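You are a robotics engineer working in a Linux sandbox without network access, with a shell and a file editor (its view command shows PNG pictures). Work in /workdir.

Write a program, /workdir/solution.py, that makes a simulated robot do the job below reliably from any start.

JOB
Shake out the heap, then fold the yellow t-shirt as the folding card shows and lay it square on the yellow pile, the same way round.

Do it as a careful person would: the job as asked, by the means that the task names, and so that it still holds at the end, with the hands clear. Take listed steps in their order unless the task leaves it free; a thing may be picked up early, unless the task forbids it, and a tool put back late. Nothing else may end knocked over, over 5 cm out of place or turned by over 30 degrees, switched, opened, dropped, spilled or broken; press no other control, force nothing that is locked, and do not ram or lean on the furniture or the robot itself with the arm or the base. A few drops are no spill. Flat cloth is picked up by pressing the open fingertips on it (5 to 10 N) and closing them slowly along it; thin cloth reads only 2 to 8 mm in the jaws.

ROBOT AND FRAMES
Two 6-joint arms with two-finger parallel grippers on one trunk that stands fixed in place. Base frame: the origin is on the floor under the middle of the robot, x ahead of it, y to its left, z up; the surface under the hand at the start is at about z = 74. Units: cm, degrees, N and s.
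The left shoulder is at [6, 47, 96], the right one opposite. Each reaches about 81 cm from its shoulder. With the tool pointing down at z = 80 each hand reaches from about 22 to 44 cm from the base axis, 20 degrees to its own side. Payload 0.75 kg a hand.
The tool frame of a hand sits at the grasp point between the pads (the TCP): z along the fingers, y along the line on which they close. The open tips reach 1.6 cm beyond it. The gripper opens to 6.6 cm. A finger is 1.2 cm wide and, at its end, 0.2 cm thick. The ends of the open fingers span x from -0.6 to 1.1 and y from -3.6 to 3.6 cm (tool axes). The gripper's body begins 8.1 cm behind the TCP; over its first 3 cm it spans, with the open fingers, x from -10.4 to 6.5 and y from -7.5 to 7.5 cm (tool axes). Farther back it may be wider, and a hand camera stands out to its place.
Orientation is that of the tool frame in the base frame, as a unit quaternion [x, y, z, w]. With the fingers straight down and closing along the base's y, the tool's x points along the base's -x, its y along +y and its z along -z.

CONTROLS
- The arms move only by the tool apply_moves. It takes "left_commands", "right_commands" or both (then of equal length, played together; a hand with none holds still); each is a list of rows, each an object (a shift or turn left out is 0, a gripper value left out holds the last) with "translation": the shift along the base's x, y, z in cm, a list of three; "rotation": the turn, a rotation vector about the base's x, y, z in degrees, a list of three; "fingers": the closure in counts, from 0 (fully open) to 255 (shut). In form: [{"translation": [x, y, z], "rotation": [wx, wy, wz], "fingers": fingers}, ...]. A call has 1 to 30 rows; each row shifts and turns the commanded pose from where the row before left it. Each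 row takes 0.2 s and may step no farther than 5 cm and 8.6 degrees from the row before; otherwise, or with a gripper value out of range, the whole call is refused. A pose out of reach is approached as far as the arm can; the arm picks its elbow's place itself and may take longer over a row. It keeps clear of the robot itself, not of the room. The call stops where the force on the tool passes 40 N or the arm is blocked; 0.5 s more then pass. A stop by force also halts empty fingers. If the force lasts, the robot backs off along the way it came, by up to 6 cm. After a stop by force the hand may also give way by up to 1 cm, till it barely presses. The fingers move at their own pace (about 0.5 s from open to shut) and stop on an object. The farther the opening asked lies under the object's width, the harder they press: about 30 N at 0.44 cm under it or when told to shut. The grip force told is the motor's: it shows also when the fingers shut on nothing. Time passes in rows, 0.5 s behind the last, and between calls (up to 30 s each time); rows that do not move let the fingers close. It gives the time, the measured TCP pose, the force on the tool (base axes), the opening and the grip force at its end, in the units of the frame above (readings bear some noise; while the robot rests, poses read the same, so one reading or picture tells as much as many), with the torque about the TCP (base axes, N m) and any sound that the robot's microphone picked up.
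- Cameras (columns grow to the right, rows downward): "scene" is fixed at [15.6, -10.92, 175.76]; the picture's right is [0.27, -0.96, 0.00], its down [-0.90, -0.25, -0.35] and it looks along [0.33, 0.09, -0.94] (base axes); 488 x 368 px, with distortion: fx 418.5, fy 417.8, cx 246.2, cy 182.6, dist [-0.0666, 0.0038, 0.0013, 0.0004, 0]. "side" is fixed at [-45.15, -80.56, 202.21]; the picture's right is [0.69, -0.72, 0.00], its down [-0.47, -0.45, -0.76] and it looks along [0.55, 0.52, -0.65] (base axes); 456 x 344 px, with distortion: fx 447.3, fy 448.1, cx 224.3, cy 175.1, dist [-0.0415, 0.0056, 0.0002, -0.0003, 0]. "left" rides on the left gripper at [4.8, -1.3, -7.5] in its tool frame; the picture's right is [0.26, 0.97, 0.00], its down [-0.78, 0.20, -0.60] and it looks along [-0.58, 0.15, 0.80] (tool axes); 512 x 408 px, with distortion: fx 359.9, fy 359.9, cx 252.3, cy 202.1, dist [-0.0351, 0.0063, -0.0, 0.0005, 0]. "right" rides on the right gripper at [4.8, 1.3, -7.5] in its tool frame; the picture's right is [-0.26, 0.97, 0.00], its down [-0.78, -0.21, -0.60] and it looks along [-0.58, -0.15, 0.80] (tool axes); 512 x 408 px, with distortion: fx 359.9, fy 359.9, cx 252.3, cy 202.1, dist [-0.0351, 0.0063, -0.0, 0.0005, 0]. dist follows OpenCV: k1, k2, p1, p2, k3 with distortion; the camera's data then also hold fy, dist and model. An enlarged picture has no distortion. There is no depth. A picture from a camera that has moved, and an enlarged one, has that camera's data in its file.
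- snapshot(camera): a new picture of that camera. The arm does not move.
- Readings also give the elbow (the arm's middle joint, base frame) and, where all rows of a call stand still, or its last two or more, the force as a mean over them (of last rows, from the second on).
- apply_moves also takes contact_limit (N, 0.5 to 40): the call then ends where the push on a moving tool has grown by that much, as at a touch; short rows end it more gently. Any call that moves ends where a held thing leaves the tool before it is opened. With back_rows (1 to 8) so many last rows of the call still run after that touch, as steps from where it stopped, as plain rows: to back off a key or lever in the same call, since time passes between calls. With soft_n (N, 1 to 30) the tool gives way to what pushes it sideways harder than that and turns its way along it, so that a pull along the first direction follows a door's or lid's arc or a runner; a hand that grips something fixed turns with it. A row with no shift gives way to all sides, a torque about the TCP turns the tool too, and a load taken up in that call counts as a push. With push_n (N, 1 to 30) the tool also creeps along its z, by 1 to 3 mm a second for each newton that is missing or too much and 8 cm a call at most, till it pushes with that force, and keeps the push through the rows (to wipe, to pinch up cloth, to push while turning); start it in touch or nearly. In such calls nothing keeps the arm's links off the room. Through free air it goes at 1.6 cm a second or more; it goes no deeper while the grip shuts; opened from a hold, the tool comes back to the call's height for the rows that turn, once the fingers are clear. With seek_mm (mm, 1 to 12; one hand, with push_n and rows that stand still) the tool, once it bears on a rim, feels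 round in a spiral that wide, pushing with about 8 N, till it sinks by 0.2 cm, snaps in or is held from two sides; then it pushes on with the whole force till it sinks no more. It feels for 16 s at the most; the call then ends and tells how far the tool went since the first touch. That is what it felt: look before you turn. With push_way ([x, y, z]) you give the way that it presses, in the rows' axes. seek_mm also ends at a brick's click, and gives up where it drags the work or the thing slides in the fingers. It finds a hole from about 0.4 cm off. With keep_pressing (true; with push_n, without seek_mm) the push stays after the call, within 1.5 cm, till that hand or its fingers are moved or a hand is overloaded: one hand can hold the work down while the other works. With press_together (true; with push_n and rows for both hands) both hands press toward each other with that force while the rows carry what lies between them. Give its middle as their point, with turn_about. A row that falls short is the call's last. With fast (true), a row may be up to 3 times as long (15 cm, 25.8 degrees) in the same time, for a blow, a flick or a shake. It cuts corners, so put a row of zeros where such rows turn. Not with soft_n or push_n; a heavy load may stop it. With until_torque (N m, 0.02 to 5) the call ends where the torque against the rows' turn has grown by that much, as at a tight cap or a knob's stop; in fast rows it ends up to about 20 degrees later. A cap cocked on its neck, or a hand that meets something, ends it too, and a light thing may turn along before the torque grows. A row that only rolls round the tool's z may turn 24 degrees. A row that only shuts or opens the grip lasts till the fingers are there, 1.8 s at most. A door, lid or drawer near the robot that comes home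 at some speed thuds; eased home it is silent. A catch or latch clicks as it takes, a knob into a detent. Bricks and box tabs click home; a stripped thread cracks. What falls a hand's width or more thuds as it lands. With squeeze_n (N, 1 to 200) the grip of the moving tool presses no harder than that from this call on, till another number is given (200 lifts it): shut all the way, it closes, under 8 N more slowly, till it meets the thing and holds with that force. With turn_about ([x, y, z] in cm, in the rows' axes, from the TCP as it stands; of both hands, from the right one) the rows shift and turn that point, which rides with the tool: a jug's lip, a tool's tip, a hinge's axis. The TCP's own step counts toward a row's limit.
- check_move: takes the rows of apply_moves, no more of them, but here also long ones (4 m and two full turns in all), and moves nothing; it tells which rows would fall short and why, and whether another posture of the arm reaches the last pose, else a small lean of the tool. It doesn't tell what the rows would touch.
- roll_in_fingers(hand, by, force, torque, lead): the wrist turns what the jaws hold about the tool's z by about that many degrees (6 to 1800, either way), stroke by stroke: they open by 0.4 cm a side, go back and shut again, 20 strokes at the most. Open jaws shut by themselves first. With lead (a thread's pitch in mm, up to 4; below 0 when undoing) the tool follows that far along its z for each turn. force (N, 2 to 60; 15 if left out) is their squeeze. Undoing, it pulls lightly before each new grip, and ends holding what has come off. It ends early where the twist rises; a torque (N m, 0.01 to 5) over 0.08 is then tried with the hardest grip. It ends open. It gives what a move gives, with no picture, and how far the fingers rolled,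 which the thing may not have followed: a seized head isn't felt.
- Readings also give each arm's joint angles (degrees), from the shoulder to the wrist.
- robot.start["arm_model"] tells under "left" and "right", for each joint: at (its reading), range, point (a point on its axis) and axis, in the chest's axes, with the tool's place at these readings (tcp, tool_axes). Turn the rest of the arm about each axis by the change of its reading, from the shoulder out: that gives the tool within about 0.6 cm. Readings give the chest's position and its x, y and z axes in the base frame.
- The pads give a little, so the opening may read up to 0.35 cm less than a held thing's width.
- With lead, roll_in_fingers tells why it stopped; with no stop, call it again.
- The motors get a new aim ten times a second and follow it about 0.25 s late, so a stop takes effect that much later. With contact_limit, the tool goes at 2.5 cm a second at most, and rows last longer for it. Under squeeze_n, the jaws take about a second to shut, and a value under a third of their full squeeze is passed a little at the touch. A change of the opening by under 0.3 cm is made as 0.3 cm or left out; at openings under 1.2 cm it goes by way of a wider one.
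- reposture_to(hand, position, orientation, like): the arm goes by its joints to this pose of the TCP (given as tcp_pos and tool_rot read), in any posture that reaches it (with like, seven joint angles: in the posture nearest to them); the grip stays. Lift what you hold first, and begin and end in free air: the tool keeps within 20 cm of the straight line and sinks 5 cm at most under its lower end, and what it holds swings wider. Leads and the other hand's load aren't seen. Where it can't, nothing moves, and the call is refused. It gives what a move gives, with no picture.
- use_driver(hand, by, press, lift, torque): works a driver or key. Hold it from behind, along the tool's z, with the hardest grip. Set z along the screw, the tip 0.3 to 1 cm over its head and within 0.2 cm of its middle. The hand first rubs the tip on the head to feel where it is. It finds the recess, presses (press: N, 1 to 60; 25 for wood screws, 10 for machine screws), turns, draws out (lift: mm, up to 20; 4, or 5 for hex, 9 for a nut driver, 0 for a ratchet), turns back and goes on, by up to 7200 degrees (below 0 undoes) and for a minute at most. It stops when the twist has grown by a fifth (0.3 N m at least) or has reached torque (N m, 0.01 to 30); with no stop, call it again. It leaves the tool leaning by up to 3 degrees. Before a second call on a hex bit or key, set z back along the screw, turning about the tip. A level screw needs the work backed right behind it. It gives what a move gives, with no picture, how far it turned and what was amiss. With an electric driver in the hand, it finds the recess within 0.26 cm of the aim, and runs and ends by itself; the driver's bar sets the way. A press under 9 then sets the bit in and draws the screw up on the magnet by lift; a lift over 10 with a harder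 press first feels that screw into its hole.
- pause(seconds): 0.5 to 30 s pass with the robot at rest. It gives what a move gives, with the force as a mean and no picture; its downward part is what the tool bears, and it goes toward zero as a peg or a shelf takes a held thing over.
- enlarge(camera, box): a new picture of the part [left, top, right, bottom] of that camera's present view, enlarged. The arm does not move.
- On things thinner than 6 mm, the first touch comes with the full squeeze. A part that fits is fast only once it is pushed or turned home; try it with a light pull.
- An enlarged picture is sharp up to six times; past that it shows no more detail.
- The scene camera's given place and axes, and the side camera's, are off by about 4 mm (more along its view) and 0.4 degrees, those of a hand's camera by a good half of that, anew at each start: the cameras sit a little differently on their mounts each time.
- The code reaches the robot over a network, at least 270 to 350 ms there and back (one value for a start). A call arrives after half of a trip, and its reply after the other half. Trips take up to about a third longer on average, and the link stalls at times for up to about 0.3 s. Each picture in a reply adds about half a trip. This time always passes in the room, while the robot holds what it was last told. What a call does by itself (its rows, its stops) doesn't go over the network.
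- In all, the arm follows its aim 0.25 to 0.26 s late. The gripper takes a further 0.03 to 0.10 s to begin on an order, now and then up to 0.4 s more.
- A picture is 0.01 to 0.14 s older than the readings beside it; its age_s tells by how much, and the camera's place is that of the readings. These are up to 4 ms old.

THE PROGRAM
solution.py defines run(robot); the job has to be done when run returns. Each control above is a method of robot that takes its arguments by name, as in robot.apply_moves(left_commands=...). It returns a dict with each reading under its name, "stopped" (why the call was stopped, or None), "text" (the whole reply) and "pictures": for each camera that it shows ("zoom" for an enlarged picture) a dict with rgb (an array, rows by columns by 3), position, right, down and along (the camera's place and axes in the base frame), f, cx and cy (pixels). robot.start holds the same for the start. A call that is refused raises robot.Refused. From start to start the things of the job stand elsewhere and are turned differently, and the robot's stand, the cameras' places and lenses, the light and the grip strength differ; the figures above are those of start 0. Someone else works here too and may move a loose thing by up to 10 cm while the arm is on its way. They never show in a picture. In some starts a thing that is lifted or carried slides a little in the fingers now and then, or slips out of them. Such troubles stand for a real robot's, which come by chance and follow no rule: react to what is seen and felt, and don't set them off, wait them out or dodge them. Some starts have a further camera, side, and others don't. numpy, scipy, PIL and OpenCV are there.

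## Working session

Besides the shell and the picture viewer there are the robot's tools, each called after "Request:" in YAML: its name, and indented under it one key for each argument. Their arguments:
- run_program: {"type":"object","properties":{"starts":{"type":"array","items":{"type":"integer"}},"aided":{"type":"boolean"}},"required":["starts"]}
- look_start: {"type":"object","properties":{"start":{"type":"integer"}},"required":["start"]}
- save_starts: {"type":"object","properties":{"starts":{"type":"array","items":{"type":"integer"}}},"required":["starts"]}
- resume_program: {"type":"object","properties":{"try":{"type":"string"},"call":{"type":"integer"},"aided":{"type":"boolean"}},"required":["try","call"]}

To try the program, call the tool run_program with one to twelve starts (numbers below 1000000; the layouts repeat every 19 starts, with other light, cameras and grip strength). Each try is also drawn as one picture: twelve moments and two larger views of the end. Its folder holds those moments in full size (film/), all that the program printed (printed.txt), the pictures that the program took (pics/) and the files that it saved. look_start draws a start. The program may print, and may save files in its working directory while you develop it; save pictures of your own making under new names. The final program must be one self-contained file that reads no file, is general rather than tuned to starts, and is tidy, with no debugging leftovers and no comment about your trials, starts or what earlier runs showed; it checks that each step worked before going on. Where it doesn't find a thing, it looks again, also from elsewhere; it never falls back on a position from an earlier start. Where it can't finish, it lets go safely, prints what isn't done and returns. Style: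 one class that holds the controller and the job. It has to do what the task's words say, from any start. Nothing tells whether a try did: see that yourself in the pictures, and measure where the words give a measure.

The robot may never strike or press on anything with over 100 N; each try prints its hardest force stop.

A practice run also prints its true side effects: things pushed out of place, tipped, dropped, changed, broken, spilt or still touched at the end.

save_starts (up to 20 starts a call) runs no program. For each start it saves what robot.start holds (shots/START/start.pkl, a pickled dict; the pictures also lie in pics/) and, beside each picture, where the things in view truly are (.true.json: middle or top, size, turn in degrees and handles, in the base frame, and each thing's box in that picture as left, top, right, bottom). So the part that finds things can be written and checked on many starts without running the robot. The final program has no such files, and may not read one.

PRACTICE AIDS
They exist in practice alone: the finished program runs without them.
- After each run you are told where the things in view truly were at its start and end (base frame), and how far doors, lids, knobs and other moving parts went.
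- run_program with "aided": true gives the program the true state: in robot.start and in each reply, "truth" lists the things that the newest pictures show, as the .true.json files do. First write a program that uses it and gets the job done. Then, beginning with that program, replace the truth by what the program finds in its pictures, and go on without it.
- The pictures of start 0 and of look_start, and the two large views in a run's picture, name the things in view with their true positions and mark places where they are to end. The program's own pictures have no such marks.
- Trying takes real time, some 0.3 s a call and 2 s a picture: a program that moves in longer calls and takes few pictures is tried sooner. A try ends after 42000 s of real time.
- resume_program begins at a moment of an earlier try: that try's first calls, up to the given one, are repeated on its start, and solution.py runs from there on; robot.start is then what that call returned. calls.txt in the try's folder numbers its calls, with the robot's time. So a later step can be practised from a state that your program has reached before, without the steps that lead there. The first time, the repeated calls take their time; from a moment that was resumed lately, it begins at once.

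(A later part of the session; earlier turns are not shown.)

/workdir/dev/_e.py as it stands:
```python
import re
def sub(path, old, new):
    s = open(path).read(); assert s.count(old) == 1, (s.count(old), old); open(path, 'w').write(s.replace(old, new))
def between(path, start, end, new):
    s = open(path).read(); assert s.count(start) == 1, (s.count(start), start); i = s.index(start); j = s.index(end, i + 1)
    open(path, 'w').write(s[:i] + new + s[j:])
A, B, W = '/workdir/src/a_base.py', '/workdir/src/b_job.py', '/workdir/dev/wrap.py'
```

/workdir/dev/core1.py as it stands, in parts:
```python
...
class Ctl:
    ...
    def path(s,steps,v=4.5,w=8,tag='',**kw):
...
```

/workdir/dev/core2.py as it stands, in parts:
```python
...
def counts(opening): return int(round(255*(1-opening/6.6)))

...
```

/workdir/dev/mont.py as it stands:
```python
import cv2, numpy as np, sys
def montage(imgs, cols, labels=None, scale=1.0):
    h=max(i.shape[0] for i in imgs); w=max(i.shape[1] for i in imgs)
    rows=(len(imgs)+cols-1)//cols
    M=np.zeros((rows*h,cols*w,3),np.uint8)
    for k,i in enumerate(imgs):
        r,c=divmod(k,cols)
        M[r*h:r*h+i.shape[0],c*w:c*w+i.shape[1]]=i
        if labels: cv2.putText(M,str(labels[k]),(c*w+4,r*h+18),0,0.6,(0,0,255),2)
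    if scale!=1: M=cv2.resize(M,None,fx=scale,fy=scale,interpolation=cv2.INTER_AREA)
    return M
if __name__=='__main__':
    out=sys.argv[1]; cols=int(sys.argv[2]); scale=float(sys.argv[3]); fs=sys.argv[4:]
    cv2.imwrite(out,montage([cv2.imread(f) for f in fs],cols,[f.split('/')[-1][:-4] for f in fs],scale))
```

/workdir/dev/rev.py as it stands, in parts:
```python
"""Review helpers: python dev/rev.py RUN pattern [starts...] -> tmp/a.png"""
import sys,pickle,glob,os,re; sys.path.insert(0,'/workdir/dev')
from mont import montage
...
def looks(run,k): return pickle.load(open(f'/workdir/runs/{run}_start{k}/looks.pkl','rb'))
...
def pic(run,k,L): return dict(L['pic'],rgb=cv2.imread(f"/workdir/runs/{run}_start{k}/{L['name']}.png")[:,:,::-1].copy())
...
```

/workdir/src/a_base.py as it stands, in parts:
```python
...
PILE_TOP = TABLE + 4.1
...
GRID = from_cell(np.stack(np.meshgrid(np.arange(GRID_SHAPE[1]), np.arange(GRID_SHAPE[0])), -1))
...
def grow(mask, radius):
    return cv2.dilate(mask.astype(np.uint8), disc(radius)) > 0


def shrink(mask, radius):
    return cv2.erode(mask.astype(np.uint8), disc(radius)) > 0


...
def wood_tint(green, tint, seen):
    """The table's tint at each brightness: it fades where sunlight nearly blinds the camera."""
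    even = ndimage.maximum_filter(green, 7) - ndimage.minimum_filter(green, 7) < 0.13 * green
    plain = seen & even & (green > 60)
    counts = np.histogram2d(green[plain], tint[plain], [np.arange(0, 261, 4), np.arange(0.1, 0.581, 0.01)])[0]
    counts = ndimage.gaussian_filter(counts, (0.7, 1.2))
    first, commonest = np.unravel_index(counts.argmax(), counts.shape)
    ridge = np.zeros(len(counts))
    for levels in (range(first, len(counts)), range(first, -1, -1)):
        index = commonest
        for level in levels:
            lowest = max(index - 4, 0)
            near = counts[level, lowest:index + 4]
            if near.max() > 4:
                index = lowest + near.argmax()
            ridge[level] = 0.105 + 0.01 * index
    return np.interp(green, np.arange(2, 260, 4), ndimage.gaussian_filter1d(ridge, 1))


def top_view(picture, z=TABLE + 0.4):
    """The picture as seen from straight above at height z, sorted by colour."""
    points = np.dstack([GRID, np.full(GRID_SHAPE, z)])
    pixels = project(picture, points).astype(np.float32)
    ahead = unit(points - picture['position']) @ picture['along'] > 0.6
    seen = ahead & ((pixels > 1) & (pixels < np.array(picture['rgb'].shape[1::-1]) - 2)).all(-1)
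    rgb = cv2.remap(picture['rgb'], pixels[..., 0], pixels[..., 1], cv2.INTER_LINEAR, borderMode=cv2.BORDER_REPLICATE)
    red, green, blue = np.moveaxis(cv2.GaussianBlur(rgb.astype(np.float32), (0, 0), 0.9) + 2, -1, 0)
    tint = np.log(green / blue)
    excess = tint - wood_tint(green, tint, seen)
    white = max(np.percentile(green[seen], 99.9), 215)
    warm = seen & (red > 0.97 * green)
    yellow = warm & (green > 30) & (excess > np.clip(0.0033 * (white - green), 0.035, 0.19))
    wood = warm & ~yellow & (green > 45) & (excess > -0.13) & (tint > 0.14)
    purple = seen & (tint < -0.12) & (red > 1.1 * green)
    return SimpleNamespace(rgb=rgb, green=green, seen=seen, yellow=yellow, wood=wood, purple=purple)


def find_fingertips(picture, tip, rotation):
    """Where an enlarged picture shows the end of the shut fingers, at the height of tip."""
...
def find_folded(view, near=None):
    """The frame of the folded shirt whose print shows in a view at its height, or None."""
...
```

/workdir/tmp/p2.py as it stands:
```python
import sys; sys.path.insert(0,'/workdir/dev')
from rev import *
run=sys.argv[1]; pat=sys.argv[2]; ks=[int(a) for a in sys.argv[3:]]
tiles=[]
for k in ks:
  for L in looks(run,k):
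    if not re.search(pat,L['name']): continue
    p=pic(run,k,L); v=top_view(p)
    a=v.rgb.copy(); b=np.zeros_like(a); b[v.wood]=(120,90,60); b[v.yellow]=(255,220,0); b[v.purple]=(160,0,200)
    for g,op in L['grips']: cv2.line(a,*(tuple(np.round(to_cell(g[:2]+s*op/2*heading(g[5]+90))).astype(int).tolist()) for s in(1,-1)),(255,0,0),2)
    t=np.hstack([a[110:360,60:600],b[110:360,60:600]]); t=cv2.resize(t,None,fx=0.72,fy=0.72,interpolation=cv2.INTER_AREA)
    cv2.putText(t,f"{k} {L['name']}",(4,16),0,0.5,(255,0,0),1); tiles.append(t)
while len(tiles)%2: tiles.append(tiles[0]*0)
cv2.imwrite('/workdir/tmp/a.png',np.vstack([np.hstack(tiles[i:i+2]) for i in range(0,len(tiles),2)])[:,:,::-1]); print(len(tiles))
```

View /workdir/tmp/a.png

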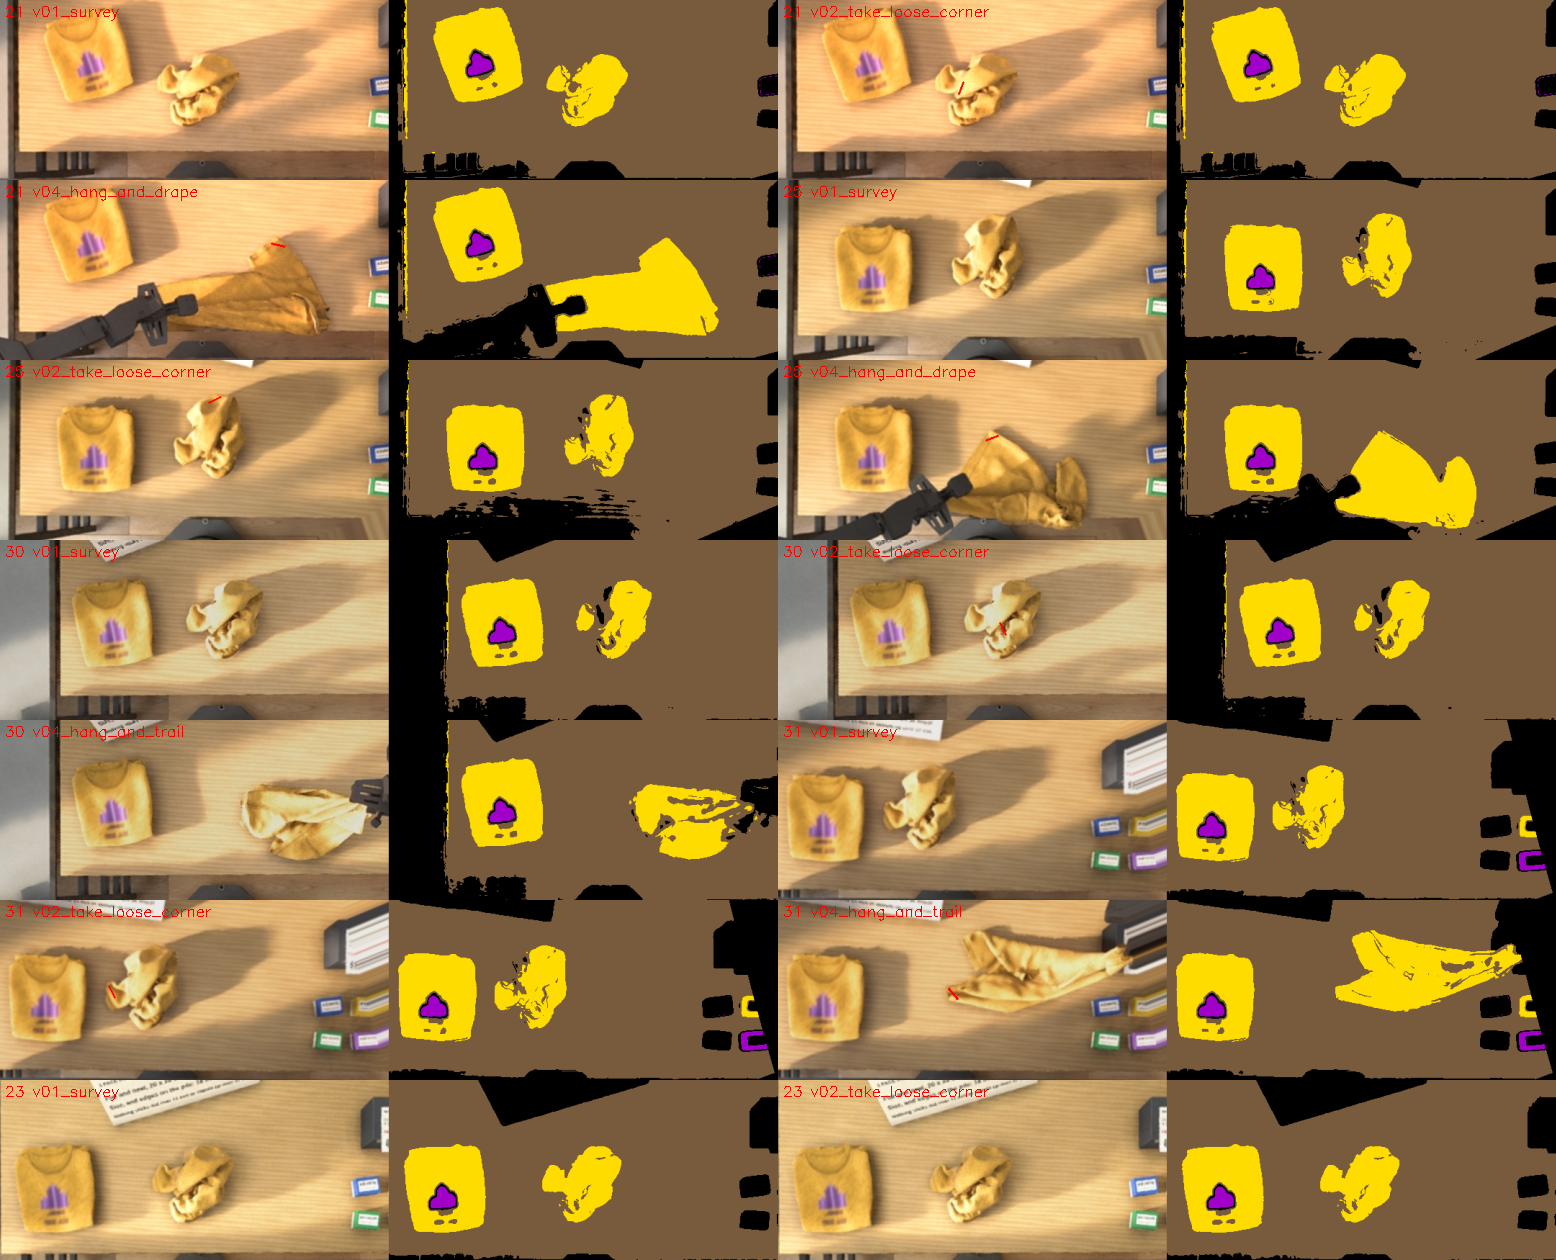

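```bash
cd /workdir; cat > tmp/p3.py <<'E'
import sys; sys.path.insert(0,'/workdir/dev')
from rev import *
tiles=[]
for run,k,n in [('040',21,0),('040',25,0),('040',30,0),('040',30,3),('040',31,0),('040',35,0),('040',24,0),('040',20,0),('040',23,0),('040',22,0),('040',28,0),('040',27,0)]:
    L=looks(run,k)[n]; p=pic(run,k,L); v=top_view(p)
    r,g,b=np.moveaxis(cv2.GaussianBlur(v.rgb.astype(np.float32),(0,0),0.9)+2,-1,0)
    t=np.log(g/b); zone=v.seen&(GRID[...,0]>31)&(GRID[...,0]<58)&(GRID[...,1]>-32)&(GRID[...,1]<30)
    c=grow(shrink(grow(v.yellow&zone,2),2.4),0)
    im=np.zeros((300,390,3),np.uint8)
    for m,ch in ((zone&~grow(c,1),2),(c,1)):
        h=np.histogram2d(-t[m],g[m],[np.linspace(-1.3,0.2,300+1),np.linspace(0,260,390+1)])[0]
        im[...,ch]=np.clip(np.log1p(h*3)*60,0,255)
    for tt in (0,0.5,1): im[int((1.3-tt)*200),::3]=128
    for gg in (100,200,250): im[::3,int(gg*1.5)]=128
    cv2.putText(im,f"{k}",(4,16),0,0.5,(255,255,255),1); tiles.append(im)
cv2.imwrite('/workdir/tmp/a.png',np.vstack([np.hstack(tiles[i:i+4]) for i in range(0,len(tiles),4)]))
L=looks('040',23)[0]; v=top_view(pic('040',23,L),PILE_TOP); lab,n=ndimage.label(v.purple); print([ (lab==i).sum()/25 for i in range(1,n+1)])
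E
python tmp/p3.py
```

```text
[np.float64(1.68), np.float64(26.36), np.float64(12.88)]
```

View /workdir/tmp/a.png

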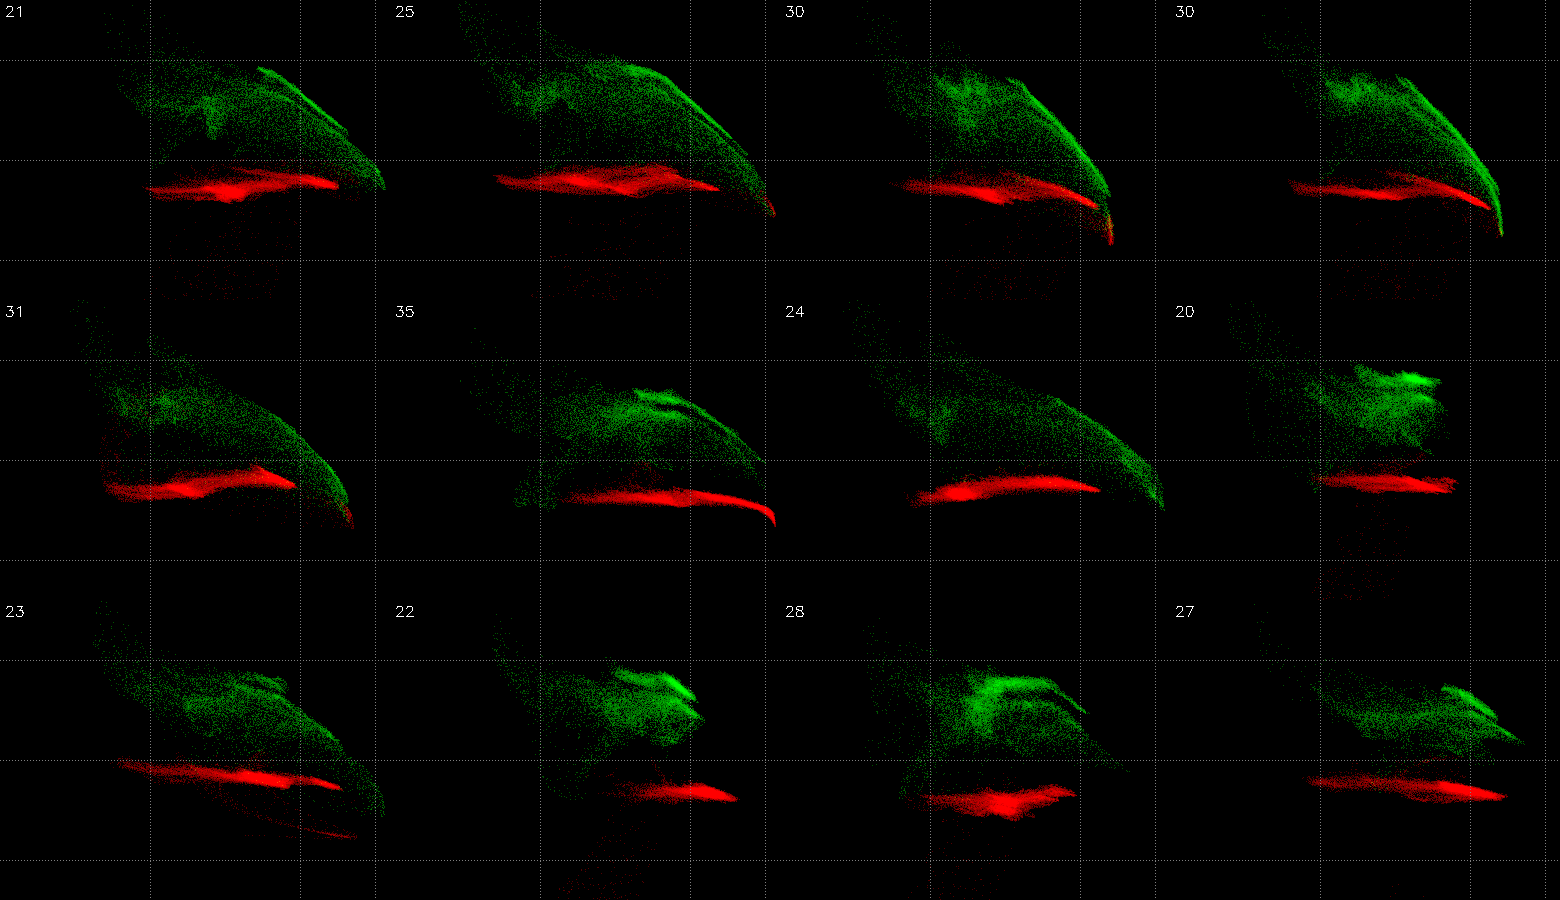

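```bash
cd /workdir; cat > tmp/p4.py <<'E'
import sys; sys.path.insert(0,'/workdir/dev')
from rev import *
L=looks('040',23)[0]; p=pic('040',23,L); view=top_view(p,PILE_TOP)
cloth = ndimage.binary_fill_holes(view.yellow | view.purple)
labels, count = ndimage.label(view.purple & cloth)
for i in range(1,count+1): print((labels==i).sum()/25, GRID[labels==i].mean(0))
print(find_folded(view), L['pile'], [ (t['name'],t.get('middle') or t.get('top'),t.get('turn')) for t in L['truth'] if 'yellow' in t['name']])
a=view.rgb.copy(); b=np.zeros_like(a); b[view.wood]=(120,90,60); b[view.yellow]=(255,220,0); b[view.purple]=(160,0,200)
cv2.imwrite('/workdir/tmp/a.png',np.hstack([a,b])[:,:,::-1])
E
python tmp/p4.py; cat runs/040_start23/log.txt | head -30
```

```text
1.68 [ 85.76666667 -12.68095238]
26.36 [34.2185129  36.29863429]
12.88 [ 28.46521739 -55.19068323]
None None [('yellow t-shirt', None, None), ('folded yellow t-shirt', None, None), ('folded yellow t-shirt', None, None)]
variant {'SHAKE': True, 'MINFLIPS': 0, 'FLIPS': 6}
== survey call 0 wall 0 t 0.0
[1] survey 6r wall 1 t 2.0  left joints allow a turn about the tool's z of: [170.0, -170.0] | right joints allow a turn about the tool's z of: [170.0, -170.0]
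     l [19.7, 61.7, 104.1, 0.4, -0.3, 47.0] err [-0.3, -0.3, 0.1] F [-0.8, -0.8, -1.9] w 6.59 q [-47, -30, 0, 119, 0, 91, 0]
     r [19.8, -64.9, 104.7, 0.6, 0.9, -53.9] err [-0.2, 1.1, 0.7] F [-1.2, 0.7, -1.5] w 6.59 q [-53, -25, 0, 114, 1, 92, 0]
  look v01_survey 2 T [[40.6, -8.1, 74.1], [36.9, -2.3, 74.1], [42.3, 8.4, 74.1], [43.6, -0.1, 74.1]] neck [41.7, -0.6, 81.6] open 0.17 top 84.3 pile None
!! AGAIN the yellow pile is not to be seen
== give_up_grip call 2 wall 3 t 2.0
[3] give_up_grip 6r wall 5 t 4.9  left joints allow a turn about the tool's z of: [170.0, -170.0] | right joints allow a turn about the tool's z of: [170.0, -170.0]
     l [19.9, 61.8, 113.8, 0.8, -0.3, 46.8] err [-0.1, -0.2, 0.3] F [-0.7, -1.4, -2.1] w 3.2 q [-48, -27, 0, 97, 1, 109, -1]
     r [19.9, -65.6, 113.7, 0.7, 0.9, -53.7] err [0.2, -0.7, -0.5] F [-0.7, 1.2, -1.8] w 3.2 q [-54, -21, 0, 93, 1, 108, 0]
[4] give_up_grip 2r wall 5 t 6.1  left joints allow a turn about the tool's z of: [170.0, -170.0] | right joints allow a turn about the tool's z of: [170.0, -170.0]
     l [19.9, 61.9, 104.6, 0.7, -0.2, 47.0] err [-0.1, -0.1, 0.6] F [1.7, 0.5, 0.2] w 3.2 q [-48, -30, 0, 118, 1, 92, -1]
     r [20.4, -66.9, 103.9, 0.3, -0.0, -54.0] err [0.4, -0.9, -0.1] F [1.9, -2.8, 0.4] w 3.2 q [-54, -22, 0, 113, 0, 89, 0]
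== take_loose_corner call 4 wall 5 t 6.1
  look v02_take_loose_corner 5 T [[40.6, -8.1, 74.1], [36.9, -2.3, 74.1], [42.3, 8.4, 74.1], [43.6, -0.1, 74.1]] neck [41.7, -0.6, 81.6] open 0.17 top 84.3 pile None
  sleeve None 0.05
!! Traceback (most recent call last):
  File "solution.py", line 1423, in run
    try: main(d)
         ~~~~^^^
  File "solution.py", line 1447, in main
    d.shake_out(); d.lay_face_down(); d.fold_far_side(); d.make_room(); d.fold_hem(); d.fetch_pile(); d.stack(); pat(d); d.return_pile()
    ~~~~~~~~~~~^^
  File "solution.py", line 840, in shake_out
    self.take_loose_corner()
    ~~~~~~~~~~~~~~~~~~~~~~^^
  File "solution.py", line 1403, in wrapped
    result = inner(self, *a, **k)
  File "solution.py", line 858, in take_loose_corner
```

View /workdir/tmp/a.png

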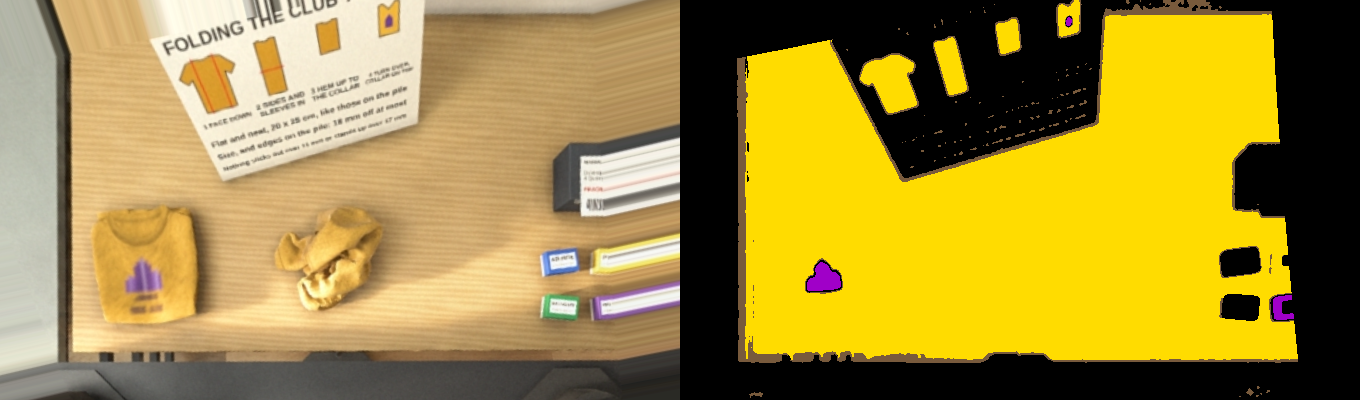

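```bash
cd /workdir; cp src/a_base.py dev/a_base_v3b.py; cp src/b_job.py dev/b_job_v3b.py; cat > tmp/e.py <<'E'
exec(open('/workdir/dev/_e.py').read())
sub(A,"""    first, commonest = np.unravel_index(counts.argmax(), counts.shape)
""","""    commonest = 11 + counts[:, 11:].sum(0).argmax()
    first = counts[:, commonest].argmax()
""")
sub(A,"""    wood = warm & ~yellow & (green > 45) & (excess > -0.13) & (tint > 0.14)
""","""    wood = warm & ~yellow & (green > 45) & (excess > -0.13) & (tint > 0.14)
    plain = green[shrink(wood, 1.5) & (abs(excess) < 0.06)]
    glare = warm & (green > np.percentile(np.r_[plain, 255], 99.7) + 2) & grow(shrink(yellow, 0.3), 3)
    yellow = ndimage.binary_propagation(yellow, mask=yellow | glare)
    wood &= ~yellow
""")
E
python tmp/e.py; python tmp/p2.py 040 'v0[14]' 21 25 30 31 23 35 24; cat dev/pinches.py; ls runs | cut -d_ -f1 | sort | uniq -c | tail -15
```

```text
14
import re,sys,glob
run=sys.argv[1]
for d in sorted(glob.glob(f'/workdir/runs/{run}_start*'),key=lambda p:int(p.split('start')[-1])):
    L=open(d+'/log.txt').read().split('\n'); out=[]
    for i,l in enumerate(L):
        m=re.match(r'\[(\d+)\] (\w+) \d+r push',l)
        if m:
            ws=[(x.split()[0],float(re.search(r' w ([\d.]+)',x).group(1)),float(re.search(r'F \[.*?, .*?, (.*?)\]',x).group(1))) for x in L[i+1:i+3] if re.match(r'\s+[lr] \[',x)]
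            if all(w<2 for _,w,_ in ws): out.append(m.group(2).replace('fold_','').replace('lay_face_down','lay').replace('take_loose_corner','c').replace('start','s')[:5]+':'+'/'.join(f'{h}{w}' for h,w,f in ws))
    print(d.split('start')[-1],' '.join(out))
      1 026
      1 027
      1 028
      1 029
      1 030
      1 031
      1 032
      1 033
      1 034
      1 035
      1 036
      1 037
      1 038
     12 039
     12 040
```

View /workdir/tmp/a.png

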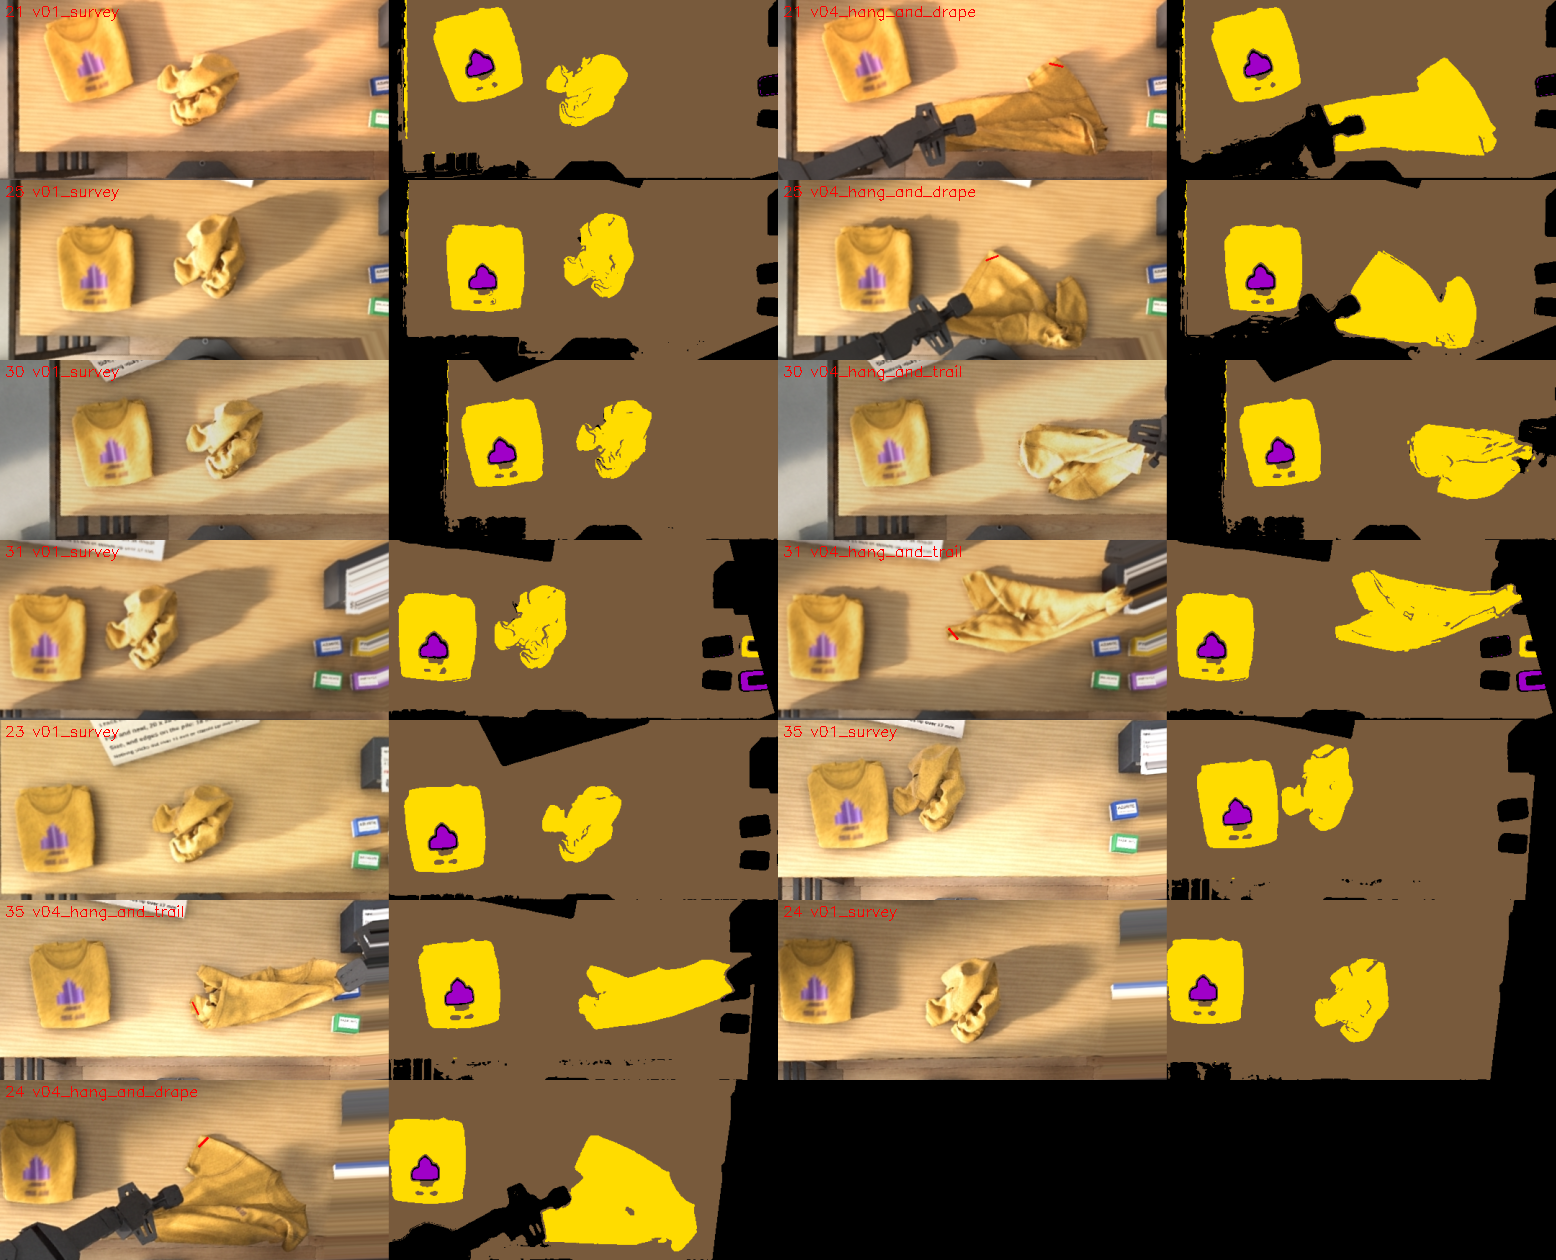

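```bash
cd /workdir; for r in $(ls runs | cut -d_ -f1 | sort -u); do n=$(ls -d runs/${r}_* | wc -l); echo -n "$r:$n "; done; echo; for r in 039 040; do python dev/pinches.py $r; done; for r in $(ls runs | cut -d_ -f1 | sort -u | head -38); do python dev/pinches.py $r 2>/dev/null | grep -o '^[0-9]* \|hem:[^ ]*\|stack:[^ ]*' | tr '\n' ' ' | grep hem | sed "s/^/$r: /"; done
```

```text
002:1 003:1 004:6 006:6 007:3 008:12 009:2 010:12 011:1 012:12 013:12 014:1 015:1 016:1 017:1 018:1 019:1 020:1 021:1 022:1 023:1 024:1 025:1 026:1 027:1 028:1 029:1 030:1 031:1 032:1 033:1 034:1 035:1 036:1 037:1 038:1 039:12 040:12 
1 c:r0.4 s:l0.26 s:r0.32 turn_:l0.23/r0.23 turn_:l0.29/r0.23 turn_:l0.32/r0.42 turn_:l0.2/r0.2 turn_:l0.26/r0.23 turn_:l0.21/r0.24 turn_:l0.26/r0.24 turn_:l0.23/r0.23
2 c:r0.59 s:l0.31 s:r0.31 turn_:l0.22/r0.22 turn_:l0.2/r0.31 far_s:l0.22/r0.17 hem:l0.42/r0.45 c:r0.84 s:l0.34 s:r0.25 s:l0.76 s:r0.17 turn_:l0.22/r0.31
3 c:r0.48 s:l0.2 s:r0.37 turn_:l0.27/r0.41 turn_:l0.17/r0.24 turn_:l0.2/r0.2 turn_:l0.2/r0.31 turn_:l0.27/r0.24 turn_:l0.34/r0.48 turn_:l0.31/r0.24 turn_:l0.2/r0.51
5 c:r0.52 s:l0.36 s:r0.32 turn_:l0.32/r0.2 turn_:l0.4/r0.28 turn_:l0.16/r0.28 turn_:l0.32/r0.28 turn_:l0.16/r0.24 turn_:l0.2/r0.24 turn_:l0.16/r0.2 turn_:l0.12/r0.4 turn_:l0.4
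6 c:r0.71 s:l0.61 s:r0.41 turn_:l0.31/r0.24 far_s:l0.2/r0.0 far_s:r0.0 far_s:r0.2 hem:l0.24/r0.31 hem:l0.54 stack:l0.82/r0.78
8 c:r0.58 s:l0.23 s:r0.32 turn_:l0.16/r0.2 turn_:l0.4/r0.2 turn_:l0.27/r0.22 turn_:l0.22/r0.31 turn_:l0.27/r0.32 turn_:l0.22/r0.34
9 c:r0.6 s:l0.31 s:r0.31 turn_:l0.24/r0.22 far_s:l0.0/r0.22 far_s:l0.07 far_s:l0.29 hem:l0.5/r0.43 stack:l0.36/r0.36 stack:l0.36/r0.0
11 c:r0.65 s:l0.41 s:r0.34 turn_:l0.24/r0.44 far_s:l0.31/r0.0 far_s:r0.0 far_s:r0.31 hem:l0.54/r0.44 c:r0.75 s:l0.24 s:r0.2 s:l0.51 s:r0.41 turn_:l0.31/r0.2
12 c:l0.49 c:r0.43 s:l0.29 s:r0.29 turn_:l0.27/r0.4 far_s:l0.21/r0.21 hem:l0.46/r0.38 c:r0.24 s:l0.39 s:r0.38
16 c:l0.75 c:r0.46 s:l0.51 s:r0.3 turn_:l0.32/r0.22 far_s:l0.25/r0.22 hem:l0.48/r0.45 stack:l0.82/r0.76
17 c:r0.5 s:l0.29 s:r0.43 turn_:l0.32/r0.4 far_s:l0.29/r0.18 hem:l0.36/r0.36 stack:l0.76/r0.79
26 c:l0.53 c:r0.46 s:l0.37 s:r0.46 c:l0.32 c:r0.62 s:l0.57 s:r0.25
20 c:r0.75 s:l0.27 s:r0.48
21 c:r0.61 s:l0.53 s:r0.43 s:l0.26 s:r0.32 c:r0.33 s:l0.3 s:r0.32
22 c:r0.65 s:l0.62 s:r0.31 turn_:l0.22/r0.4 turn_:l0.25/r0.34 turn_:l0.25/r0.43 turn_:l0.22/r0.34 far_s:l0.28/r0.4 hem:l0.47/r0.47 stack:l0.28/r0.34 stack:l0.0/r0.22 stack:l0.0/r0.0 stack:l0.0/r0.0
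23 
24 c:r0.71 s:l0.68 s:r0.31 turn_:l0.34/r0.48 turn_:l0.24/r0.2 turn_:l0.44/r0.24 turn_:l0.37/r0.0 c:r0.31 s:l0.61 s:r0.27 s:l0.54 s:r0.71
25 c:r0.41 s:l0.37 s:r0.0 s:r0.37 s:l0.61 s:r0.48 s:l0.2
26 c:l0.76 c:r0.46 s:l0.35 s:r0.18 turn_:l0.23/r0.21 turn_:l0.35/r0.23 turn_:l0.32/r0.0 turn_:r0.23 turn_:l0.32/r0.23 turn_:l0.35/r0.23 turn_:l0.32/r0.25
27 c:r0.74 s:l0.31 s:r0.32 c:r0.29 s:l0.46 s:r0.38 turn_:l0.35/r0.28 turn_:l0.22/r0.2 far_s:l0.36/r0.37 hem:l0.23/r0.23 hem:l0.24/r0.44 hem:l0.28 stack:l0.62/r0.37 stack:r0.29 stack:r0.16 stack:r0.0
28 c:r0.46 s:l0.65 s:r0.32 turn_:l0.57/r0.24 turn_:l0.49/r0.24 turn_:l0.46/r0.3 turn_:l0.22/r0.32 far_s:l0.22/r0.35 hem:l0.24/r0.62 hem:l0.08 hem:l0.0
30 c:l0.6 c:r0.48
31 c:l0.62 c:r0.48 s:l0.32 s:r0.36 turn_:l0.39/r0.25 c:r0.35 s:l0.5 c:r0.69 s:l0.38 s:r0.39 s:l0.32 s:r0.36 turn_:l0.5/r0.62 turn_:l0.48/r0.32
35 c:l0.44 c:r0.48 s:l0.32 s:r0.24 turn_:l0.32/r0.24 turn_:l0.16/r0.24 turn_:l0.4/r0.24 turn_:l0.24/r0.24 turn_:l0.24/r0.24 turn_:l0.24/r0.2
012: 0  hem:l0.0/r0.0 1  2  hem:l0.0/r0.0 hem:l0.0/r0.0 hem:l0.0/r0.0 hem:l0.0/r0.0 3  4  5  8  9  11  14  17  26  hem:l0.0/r0.3 hem:l0.0 hem:l0.0 hem:l0.0 
013: 0  hem:l0.42/r0.46 stack:l0.28/r0.36 1  2  hem:l0.5/r0.0 hem:r0.2 3  hem:l0.2/r0.2 stack:l0.31/r0.71 5  hem:l0.36/r0.28 stack:l0.28/r0.24 6  hem:l0.31/r0.27 8  hem:l0.81/r0.38 stack:l0.25/r0.45 9  11  hem:l0.48/r0.31 stack:l0.0/r0.68 15  hem:l0.25/r0.29 stack:l0.43 17  26  
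039: 1  2  hem:l0.42/r0.45 3  5  6  hem:l0.24/r0.31 hem:l0.54 stack:l0.82/r0.78 8  9  hem:l0.5/r0.43 stack:l0.36/r0.36 stack:l0.36/r0.0 11  hem:l0.54/r0.44 12  hem:l0.46/r0.38 16  hem:l0.48/r0.45 stack:l0.82/r0.76 17  hem:l0.36/r0.36 stack:l0.76/r0.79 26  
040: 20  21  22  hem:l0.47/r0.47 stack:l0.28/r0.34 stack:l0.0/r0.22 stack:l0.0/r0.0 stack:l0.0/r0.0 23  24  25  26  27  hem:l0.23/r0.23 hem:l0.24/r0.44 hem:l0.28 stack:l0.62/r0.37 stack:r0.29 stack:r0.16 stack:r0.0 28  hem:l0.24/r0.62 hem:l0.08 hem:l0.0 30  31  35  
```

```bash
cd /workdir; for r in 014 015 016 017 018 019 020 021 022 023 024 025 026 027 028 029 030 031 032 033 034 035 036 037 038; do d=$(ls -d runs/${r}_*); echo "$d: $(grep -hE 'variant|widths' $d/log.txt 2>/dev/null | cut -c1-150 | head -4 | tr '\n' ';')"; done | cut -c1-330
```

```text
runs/014_start3: 
runs/015_start9: 
runs/016_start3: 
runs/017_start3: variant {};  widths t1 [0.31];  widths t2 [0.24];  widths t3 [0.2];
runs/018_start3: variant {};  widths [0.27, 0.34];
runs/019_start3: variant {};  widths [0.2, 0.34];
runs/020_start3: variant {};  widths [0.31, 0.54];
runs/021_start3: variant {};  widths [0.14, 0.31];
runs/022_start3: variant {};  widths [0.31, 0.34];
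runs/023_start3: variant {};  widths [0.2, 0.27] {'left': [0.7, 0.1], 'right': [0.6, -0.1]};
runs/024_start3: variant {};  widths [0.0, 0.51] {'left': [0.0, 0.6], 'right': [-0.1, 0.9]};
runs/025_start3: variant {};
runs/026_start3: variant {};  widths [0.61, 0.48] {'left': [0.0, 0.4], 'right': [0.1, 0.7]};
runs/027_start3: variant {};  widths [0.41, 0.48] {'left': [0.1, 0.4], 'right': [0.1, 0.2]};
runs/028_start3: variant {};  widths [0.58, 0.48] {'left': [0.1, 0.5], 'right': [0.1, 0.5]};
runs/029_start3: variant {};  widths [0.24, 0.68] {'left': [-0.4, -0.4], 'right': [0.0, -0.2]};
runs/030_start3: variant {};
runs/031_start3: variant {};  widths [0.82, 0.82] {'left': [-0.5, -1.0], 'right': [0.0, -0.3]};
runs/032_start3: variant {};  widths [0.17, 0.65] {'left': [-0.6, -0.9], 'right': [0.5, -0.1]};
runs/033_start3: variant {};
runs/034_start3: variant {};
runs/035_start3: variant {};  widths [0.85, 0.75] {'left': [0.2, -0.4], 'right': [-0.1, 0.2]};
runs/036_start3: variant {};  widths [0.71, 0.68] {'left': [0.0, -0.4], 'right': [0.1, 0.4]};
runs/037_start3: variant {};
runs/038_start3: variant {};
```

```bash
cd /workdir; for d in 039_start{2,6,9,11,12,16,17} 040_start{22,27,28}; do echo "## $d $(grep errors runs/$d/log.txt | cut -c1-75)"; awk '/^== fold_hem/{f=1} /^== (give|return|end)/{f=0} f' runs/$d/log.txt | grep -E -A2 'push wall|pinch' | grep -E 'pinch|^ +[lr] .* w 0\.' | cut -c1-170 | sed 's/ q .*//' | head -8; done
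```

```text
## 039_start2   errors [-0.1, -0.3, -0.3, -0.4, 0.7, 0.5, -0.2, 0.1, -2.4, 0.7] [-0.1, 0.
  pinch {'left': [47.1, 2.8, 74.0, 4.0, -7.0, -0.1], 'right': [31.5, 1.8, 74.0, 7.4, -7.6, 175.4]} [4.0, 4.0]
     l [47.6, 2.6, 74.4, 6.6, -9.8, 0.6] err [0.7, 0.8, -0.8] F [-3.3, 5.1, 8.1] w 0.42
     r [31.3, 1.8, 74.4, 6.7, -8.5, 175.9] err [-0.4, -0.1, -0.5] F [2.0, 5.5, 7.8] w 0.45
## 039_start6   errors [0.7, -0.5, -0.1, -1.1, 1.4, 0.6, -0.2, -0.1, -1.9, 0.6] [0.0, 0.0
  pinch {'left': [46.7, 4.0, 74.0, -3.9, -7.0, 0.4], 'right': [31.3, 2.0, 74.0, 8.2, -6.8, 1.7]} [4.0, 4.0]
     l [47.3, 3.7, 74.4, -0.5, -10.8, 1.0] err [0.4, 1.0, -0.5] F [0.7, 0.7, 5.4] w 0.24
     r [30.9, 2.5, 74.3, 9.2, -5.3, 2.4] err [-1.6, 0.4, -1.0] F [1.1, 5.9, 7.6] w 0.31
  pinch {'left': [46.7, 3.6, 74.0, -9.6, -14.6, 33.2]} [4.4]
     l [47.1, 3.3, 74.2, -5.8, -17.6, 33.9] err [0.0, 1.2, -0.7] F [-3.7, 3.7, 7.5] w 0.54
  pinch {'left': [33.2, -9.3, 74.0, 23.6, -7.1, -43.2], 'right': [45.3, -8.5, 74.0, -5.9, 5.4, 47.4]} [6.4, 6.4]
     l [33.0, -9.9, 75.1, 23.7, -9.4, -44.2] err [-0.6, 0.2, -1.4] F [-1.9, -3.8, 9.5] w 0.82
     r [45.4, -8.3, 74.6, -6.0, 6.6, 46.4] err [-0.3, -0.8, -1.4] F [3.0, -0.4, 10.6] w 0.78
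## 039_start9   errors [-0.7, -0.2, 0.2, 0.7, 0.3, -0.4, -0.2, 0.1, -1.3, 3.7] [-0.0, -0.
  pinch {'left': [47.9, -1.4, 74.0, 15.3, -8.4, -5.1], 'right': [34.3, -2.2, 74.0, 14.7, -9.5, 170.7]} [4.0, 4.0]
     l [48.2, -1.8, 75.0, 18.3, -12.0, -2.9] err [0.7, 0.9, -2.1] F [-3.2, 5.3, 8.6] w 0.5
     r [34.6, -2.4, 74.4, 13.4, -10.3, 167.0] err [2.5, 0.5, -2.2] F [2.8, 3.7, 8.0] w 0.43
  pinch {'left': [32.0, -9.4, 74.0, 21.7, -7.2, -47.2], 'right': [46.2, -9.0, 74.0, -5.8, 5.5, 46.4]} [6.4, 6.4]
     l [31.7, -10.1, 74.8, 21.0, -8.6, -46.2] err [-0.8, -0.1, -2.3] F [-1.4, 2.7, 5.8] w 0.36
     r [46.1, -8.6, 74.5, -5.9, 7.3, 41.3] err [2.7, 1.0, -1.0] F [2.8, -0.7, 9.7] w 0.36
  pinch {'left': [32.0, -9.2, 74.0, 21.7, -7.2, -47.1], 'right': [46.2, -8.8, 74.0, -5.8, 5.5, 46.6]} [6.4, 6.4]
     l [31.7, -10.1, 74.8, 21.4, -8.8, -46.5] err [-0.7, -0.3, -2.1] F [-1.2, -3.8, 8.3] w 0.36
## 039_start11   errors [2.5, -0.4, 0.2, -6.6, -0.3, 1.1, -0.1, 0.1, -4.1, -0.7] [-0.0, 0.
  pinch {'left': [47.3, 2.2, 74.0, 4.3, -6.8, 2.7], 'right': [31.1, 0.6, 74.0, -0.6, -7.0, 175.2]} [4.0, 4.0]
     l [47.4, 1.7, 74.0, 7.9, -10.7, 2.5] err [-0.2, 0.0, -1.1] F [-1.1, 0.7, 3.8] w 0.54
     r [31.0, 0.6, 74.5, -1.2, -7.3, 175.2] err [-0.1, 0.1, -0.5] F [1.8, 4.8, 9.1] w 0.44
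## 039_start12   errors [0.3, -0.3, 0.5, -0.5, -0.4, -1.0, -0.7, -0.3, 1.1, 3.0] [-0.3, 0.
  pinch {'left': [47.7, 12.4, 74.0, 0.2, -7.0, 1.3], 'right': [31.9, 10.2, 74.0, 33.7, 8.4, 25.6]} [4.0, 4.0]
     l [48.0, 12.4, 74.2, 1.2, -6.9, 2.1] err [0.4, 1.2, -0.6] F [-2.8, 4.9, 8.2] w 0.46
     r [31.8, 10.7, 75.2, 34.7, 10.8, 27.1] err [-0.5, 0.7, -0.2] F [1.0, 4.7, 7.8] w 0.38
## 039_start16   errors [-0.5, -0.3, -0.1, 1.4, 0.0, -0.8, -0.3, -0.3, 0.7, 1.8] [0.1, 0.1
  pinch {'left': [47.1, 6.2, 74.0, 0.3, -7.0, 2.2], 'right': [31.6, 5.6, 74.0, 23.0, -2.2, 12.1]} [4.0, 4.0]
     l [47.6, 6.0, 74.5, 0.9, -7.5, 2.8] err [0.9, 0.6, -0.8] F [-1.5, 3.1, 8.7] w 0.48
     r [31.9, 5.8, 74.9, 24.1, -0.8, 12.9] err [0.3, 0.0, -0.4] F [0.4, 1.6, 9.2] w 0.45
  pinch {'left': [31.5, -8.7, 74.0, 22.3, -5.0, -41.4], 'right': [45.7, -7.4, 74.0, -6.2, 5.0, 50.9]} [6.4, 6.4]
     l [31.6, -9.4, 75.0, 22.5, -6.9, -42.4] err [-0.3, -0.5, -1.8] F [-0.7, -3.5, 10.4] w 0.82
     r [46.2, -7.4, 74.5, -6.6, 6.4, 49.9] err [1.2, -1.0, -1.8] F [3.2, -0.3, 11.3] w 0.76
## 039_start17   errors [0.6, -0.3, 0.3, -1.3, -0.4, 1.2, -0.2, 0.4, -4.1, -0.4] [-0.1, 0.
  pinch {'left': [47.6, 3.8, 74.0, 3.0, -7.5, -8.1], 'right': [32.5, 3.6, 74.0, 15.8, -7.5, -1.7]} [4.0, 4.0]
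     l [47.5, 3.1, 74.2, 5.7, -10.5, -7.9] err [0.2, 0.3, -1.2] F [-1.6, 2.9, 6.1] w 0.36
     r [32.7, 3.7, 74.7, 17.0, -6.1, -0.8] err [-0.2, 0.2, -0.7] F [1.7, 5.9, 8.6] w 0.36
  pinch {'left': [31.6, -7.3, 74.0, 19.0, -4.1, -46.8], 'right': [46.0, -7.7, 74.0, -5.6, 5.7, 44.5]} [6.4, 6.4]
     l [31.4, -7.8, 74.8, 19.0, -5.8, -47.7] err [-0.7, -0.7, -1.4] F [-1.3, -1.9, 10.0] w 0.76
     r [46.4, -7.7, 75.1, -5.8, 7.1, 43.5] err [1.0, -0.8, -0.9] F [1.9, -2.2, 10.4] w 0.79
## 040_start22   errors [0.7, -0.3, 0.2, -1.8, -1.3, -2.0, -0.3, -0.3, 3.5, 2.8] [0.1, 0.1
  pinch {'left': [41.9, 4.5, 74.0, -10.0, -7.0, 0.1], 'right': [27.2, 3.0, 74.0, 6.4, -6.7, 3.0]} [4.0, 4.0]
     l [42.0, 4.2, 73.8, -9.8, -7.6, 0.7] err [-0.0, 1.2, -0.8] F [-3.7, 5.3, 7.3] w 0.47
     r [27.1, 3.5, 74.4, 7.7, -5.8, 3.6] err [-0.1, 0.2, -1.1] F [1.0, 6.1, 7.3] w 0.47
  pinch {'left': [32.2, -10.0, 74.0, 21.6, -7.2, -47.3], 'right': [43.0, -9.7, 74.0, -5.7, 5.6, 45.3]} [6.4, 6.4]
     l [32.2, -10.5, 74.9, 22.1, -10.8, -48.5] err [-1.3, 0.1, -1.7] F [-3.0, 2.8, 6.9] w 0.28
     r [43.2, -9.5, 74.2, -5.8, 6.4, 44.2] err [0.9, -0.7, -1.7] F [1.6, -0.7, 7.7] w 0.34
  pinch {'left': [32.2, -9.8, 74.0, 21.7, -7.2, -47.2], 'right': [43.0, -9.5, 74.0, -5.7, 5.6, 45.4]} [6.4, 6.4]
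     l [31.7, -10.1, 74.7, 21.5, -9.9, -48.6] err [-1.4, -0.2, -1.5] F [-1.8, -0.8, 9.2] w 0.0
## 040_start27   errors [1.2, -0.0, 0.2, -3.3, -0.5, 0.7, -0.2, -0.2, -2.8, 0.9] [-0.1, 0.
  pinch {'left': [45.5, 1.6, 74.0, 1.0, -7.2, -8.0], 'right': [29.7, 3.0, 74.0, 10.1, -6.9, 0.7]} [4.0, 4.0]
     l [45.7, 1.4, 74.1, 4.1, -10.7, -7.8] err [-0.0, 0.5, -1.1] F [0.2, 0.7, 2.9] w 0.23
     r [29.6, 3.4, 74.4, 10.7, -5.8, 0.9] err [-1.3, 0.4, -0.9] F [0.4, 6.1, 7.7] w 0.23
  pinch {'left': [45.5, 1.2, 74.0, 2.6, -7.6, -11.2], 'right': [29.7, 2.6, 74.0, 11.3, -8.1, -5.5]} [4.4, 4.4]
     l [45.7, 0.9, 74.1, 5.3, -11.3, -11.2] err [-0.0, 0.5, -0.5] F [0.6, 1.3, 3.4] w 0.24
     r [29.6, 3.1, 74.4, 12.2, -6.7, -5.2] err [-1.3, 0.2, -1.0] F [1.7, 6.2, 8.1] w 0.44
  pinch {'left': [45.4, 0.8, 74.0, -4.8, -14.9, -134.5]} [4.8]
     l [45.6, 0.5, 74.0, -3.6, -18.0, -134.6] err [-0.6, 0.6, -0.7] F [-4.7, 5.2, 5.7] w 0.28
## 040_start28   errors [-0.7, 0.2, 0.3, 0.3, 0.8, -0.4, 0.5, 0.2, -0.0, 3.3] [0.0, 0.4, -
  pinch {'left': [47.7, -0.8, 74.0, 14.4, -9.9, -10.9], 'right': [31.1, -1.8, 74.0, 3.2, -7.4, 173.9]} [4.0, 4.0]
     l [47.8, -1.4, 74.7, 17.4, -12.1, -10.5] err [0.8, 1.1, -0.7] F [-0.2, 1.7, 3.7] w 0.24
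     r [30.8, -1.6, 74.4, 2.3, -8.0, 174.3] err [-0.5, 0.4, -0.6] F [2.4, 5.4, 8.4] w 0.62
  pinch {'left': [47.7, -1.2, 74.0, 15.7, -11.2, -14.1]} [4.4]
     l [47.9, -1.7, 74.7, 18.1, -12.9, -14.0] err [1.0, 1.4, -0.1] F [0.7, -0.8, 4.3] w 0.08
  pinch {'left': [47.7, -1.6, 74.0, 15.7, -11.2, -14.4]} [4.8]
     l [48.0, -1.6, 74.7, 18.2, -13.1, -14.2] err [0.7, 1.5, -0.2] F [-2.6, 4.5, 5.4] w 0.0
```

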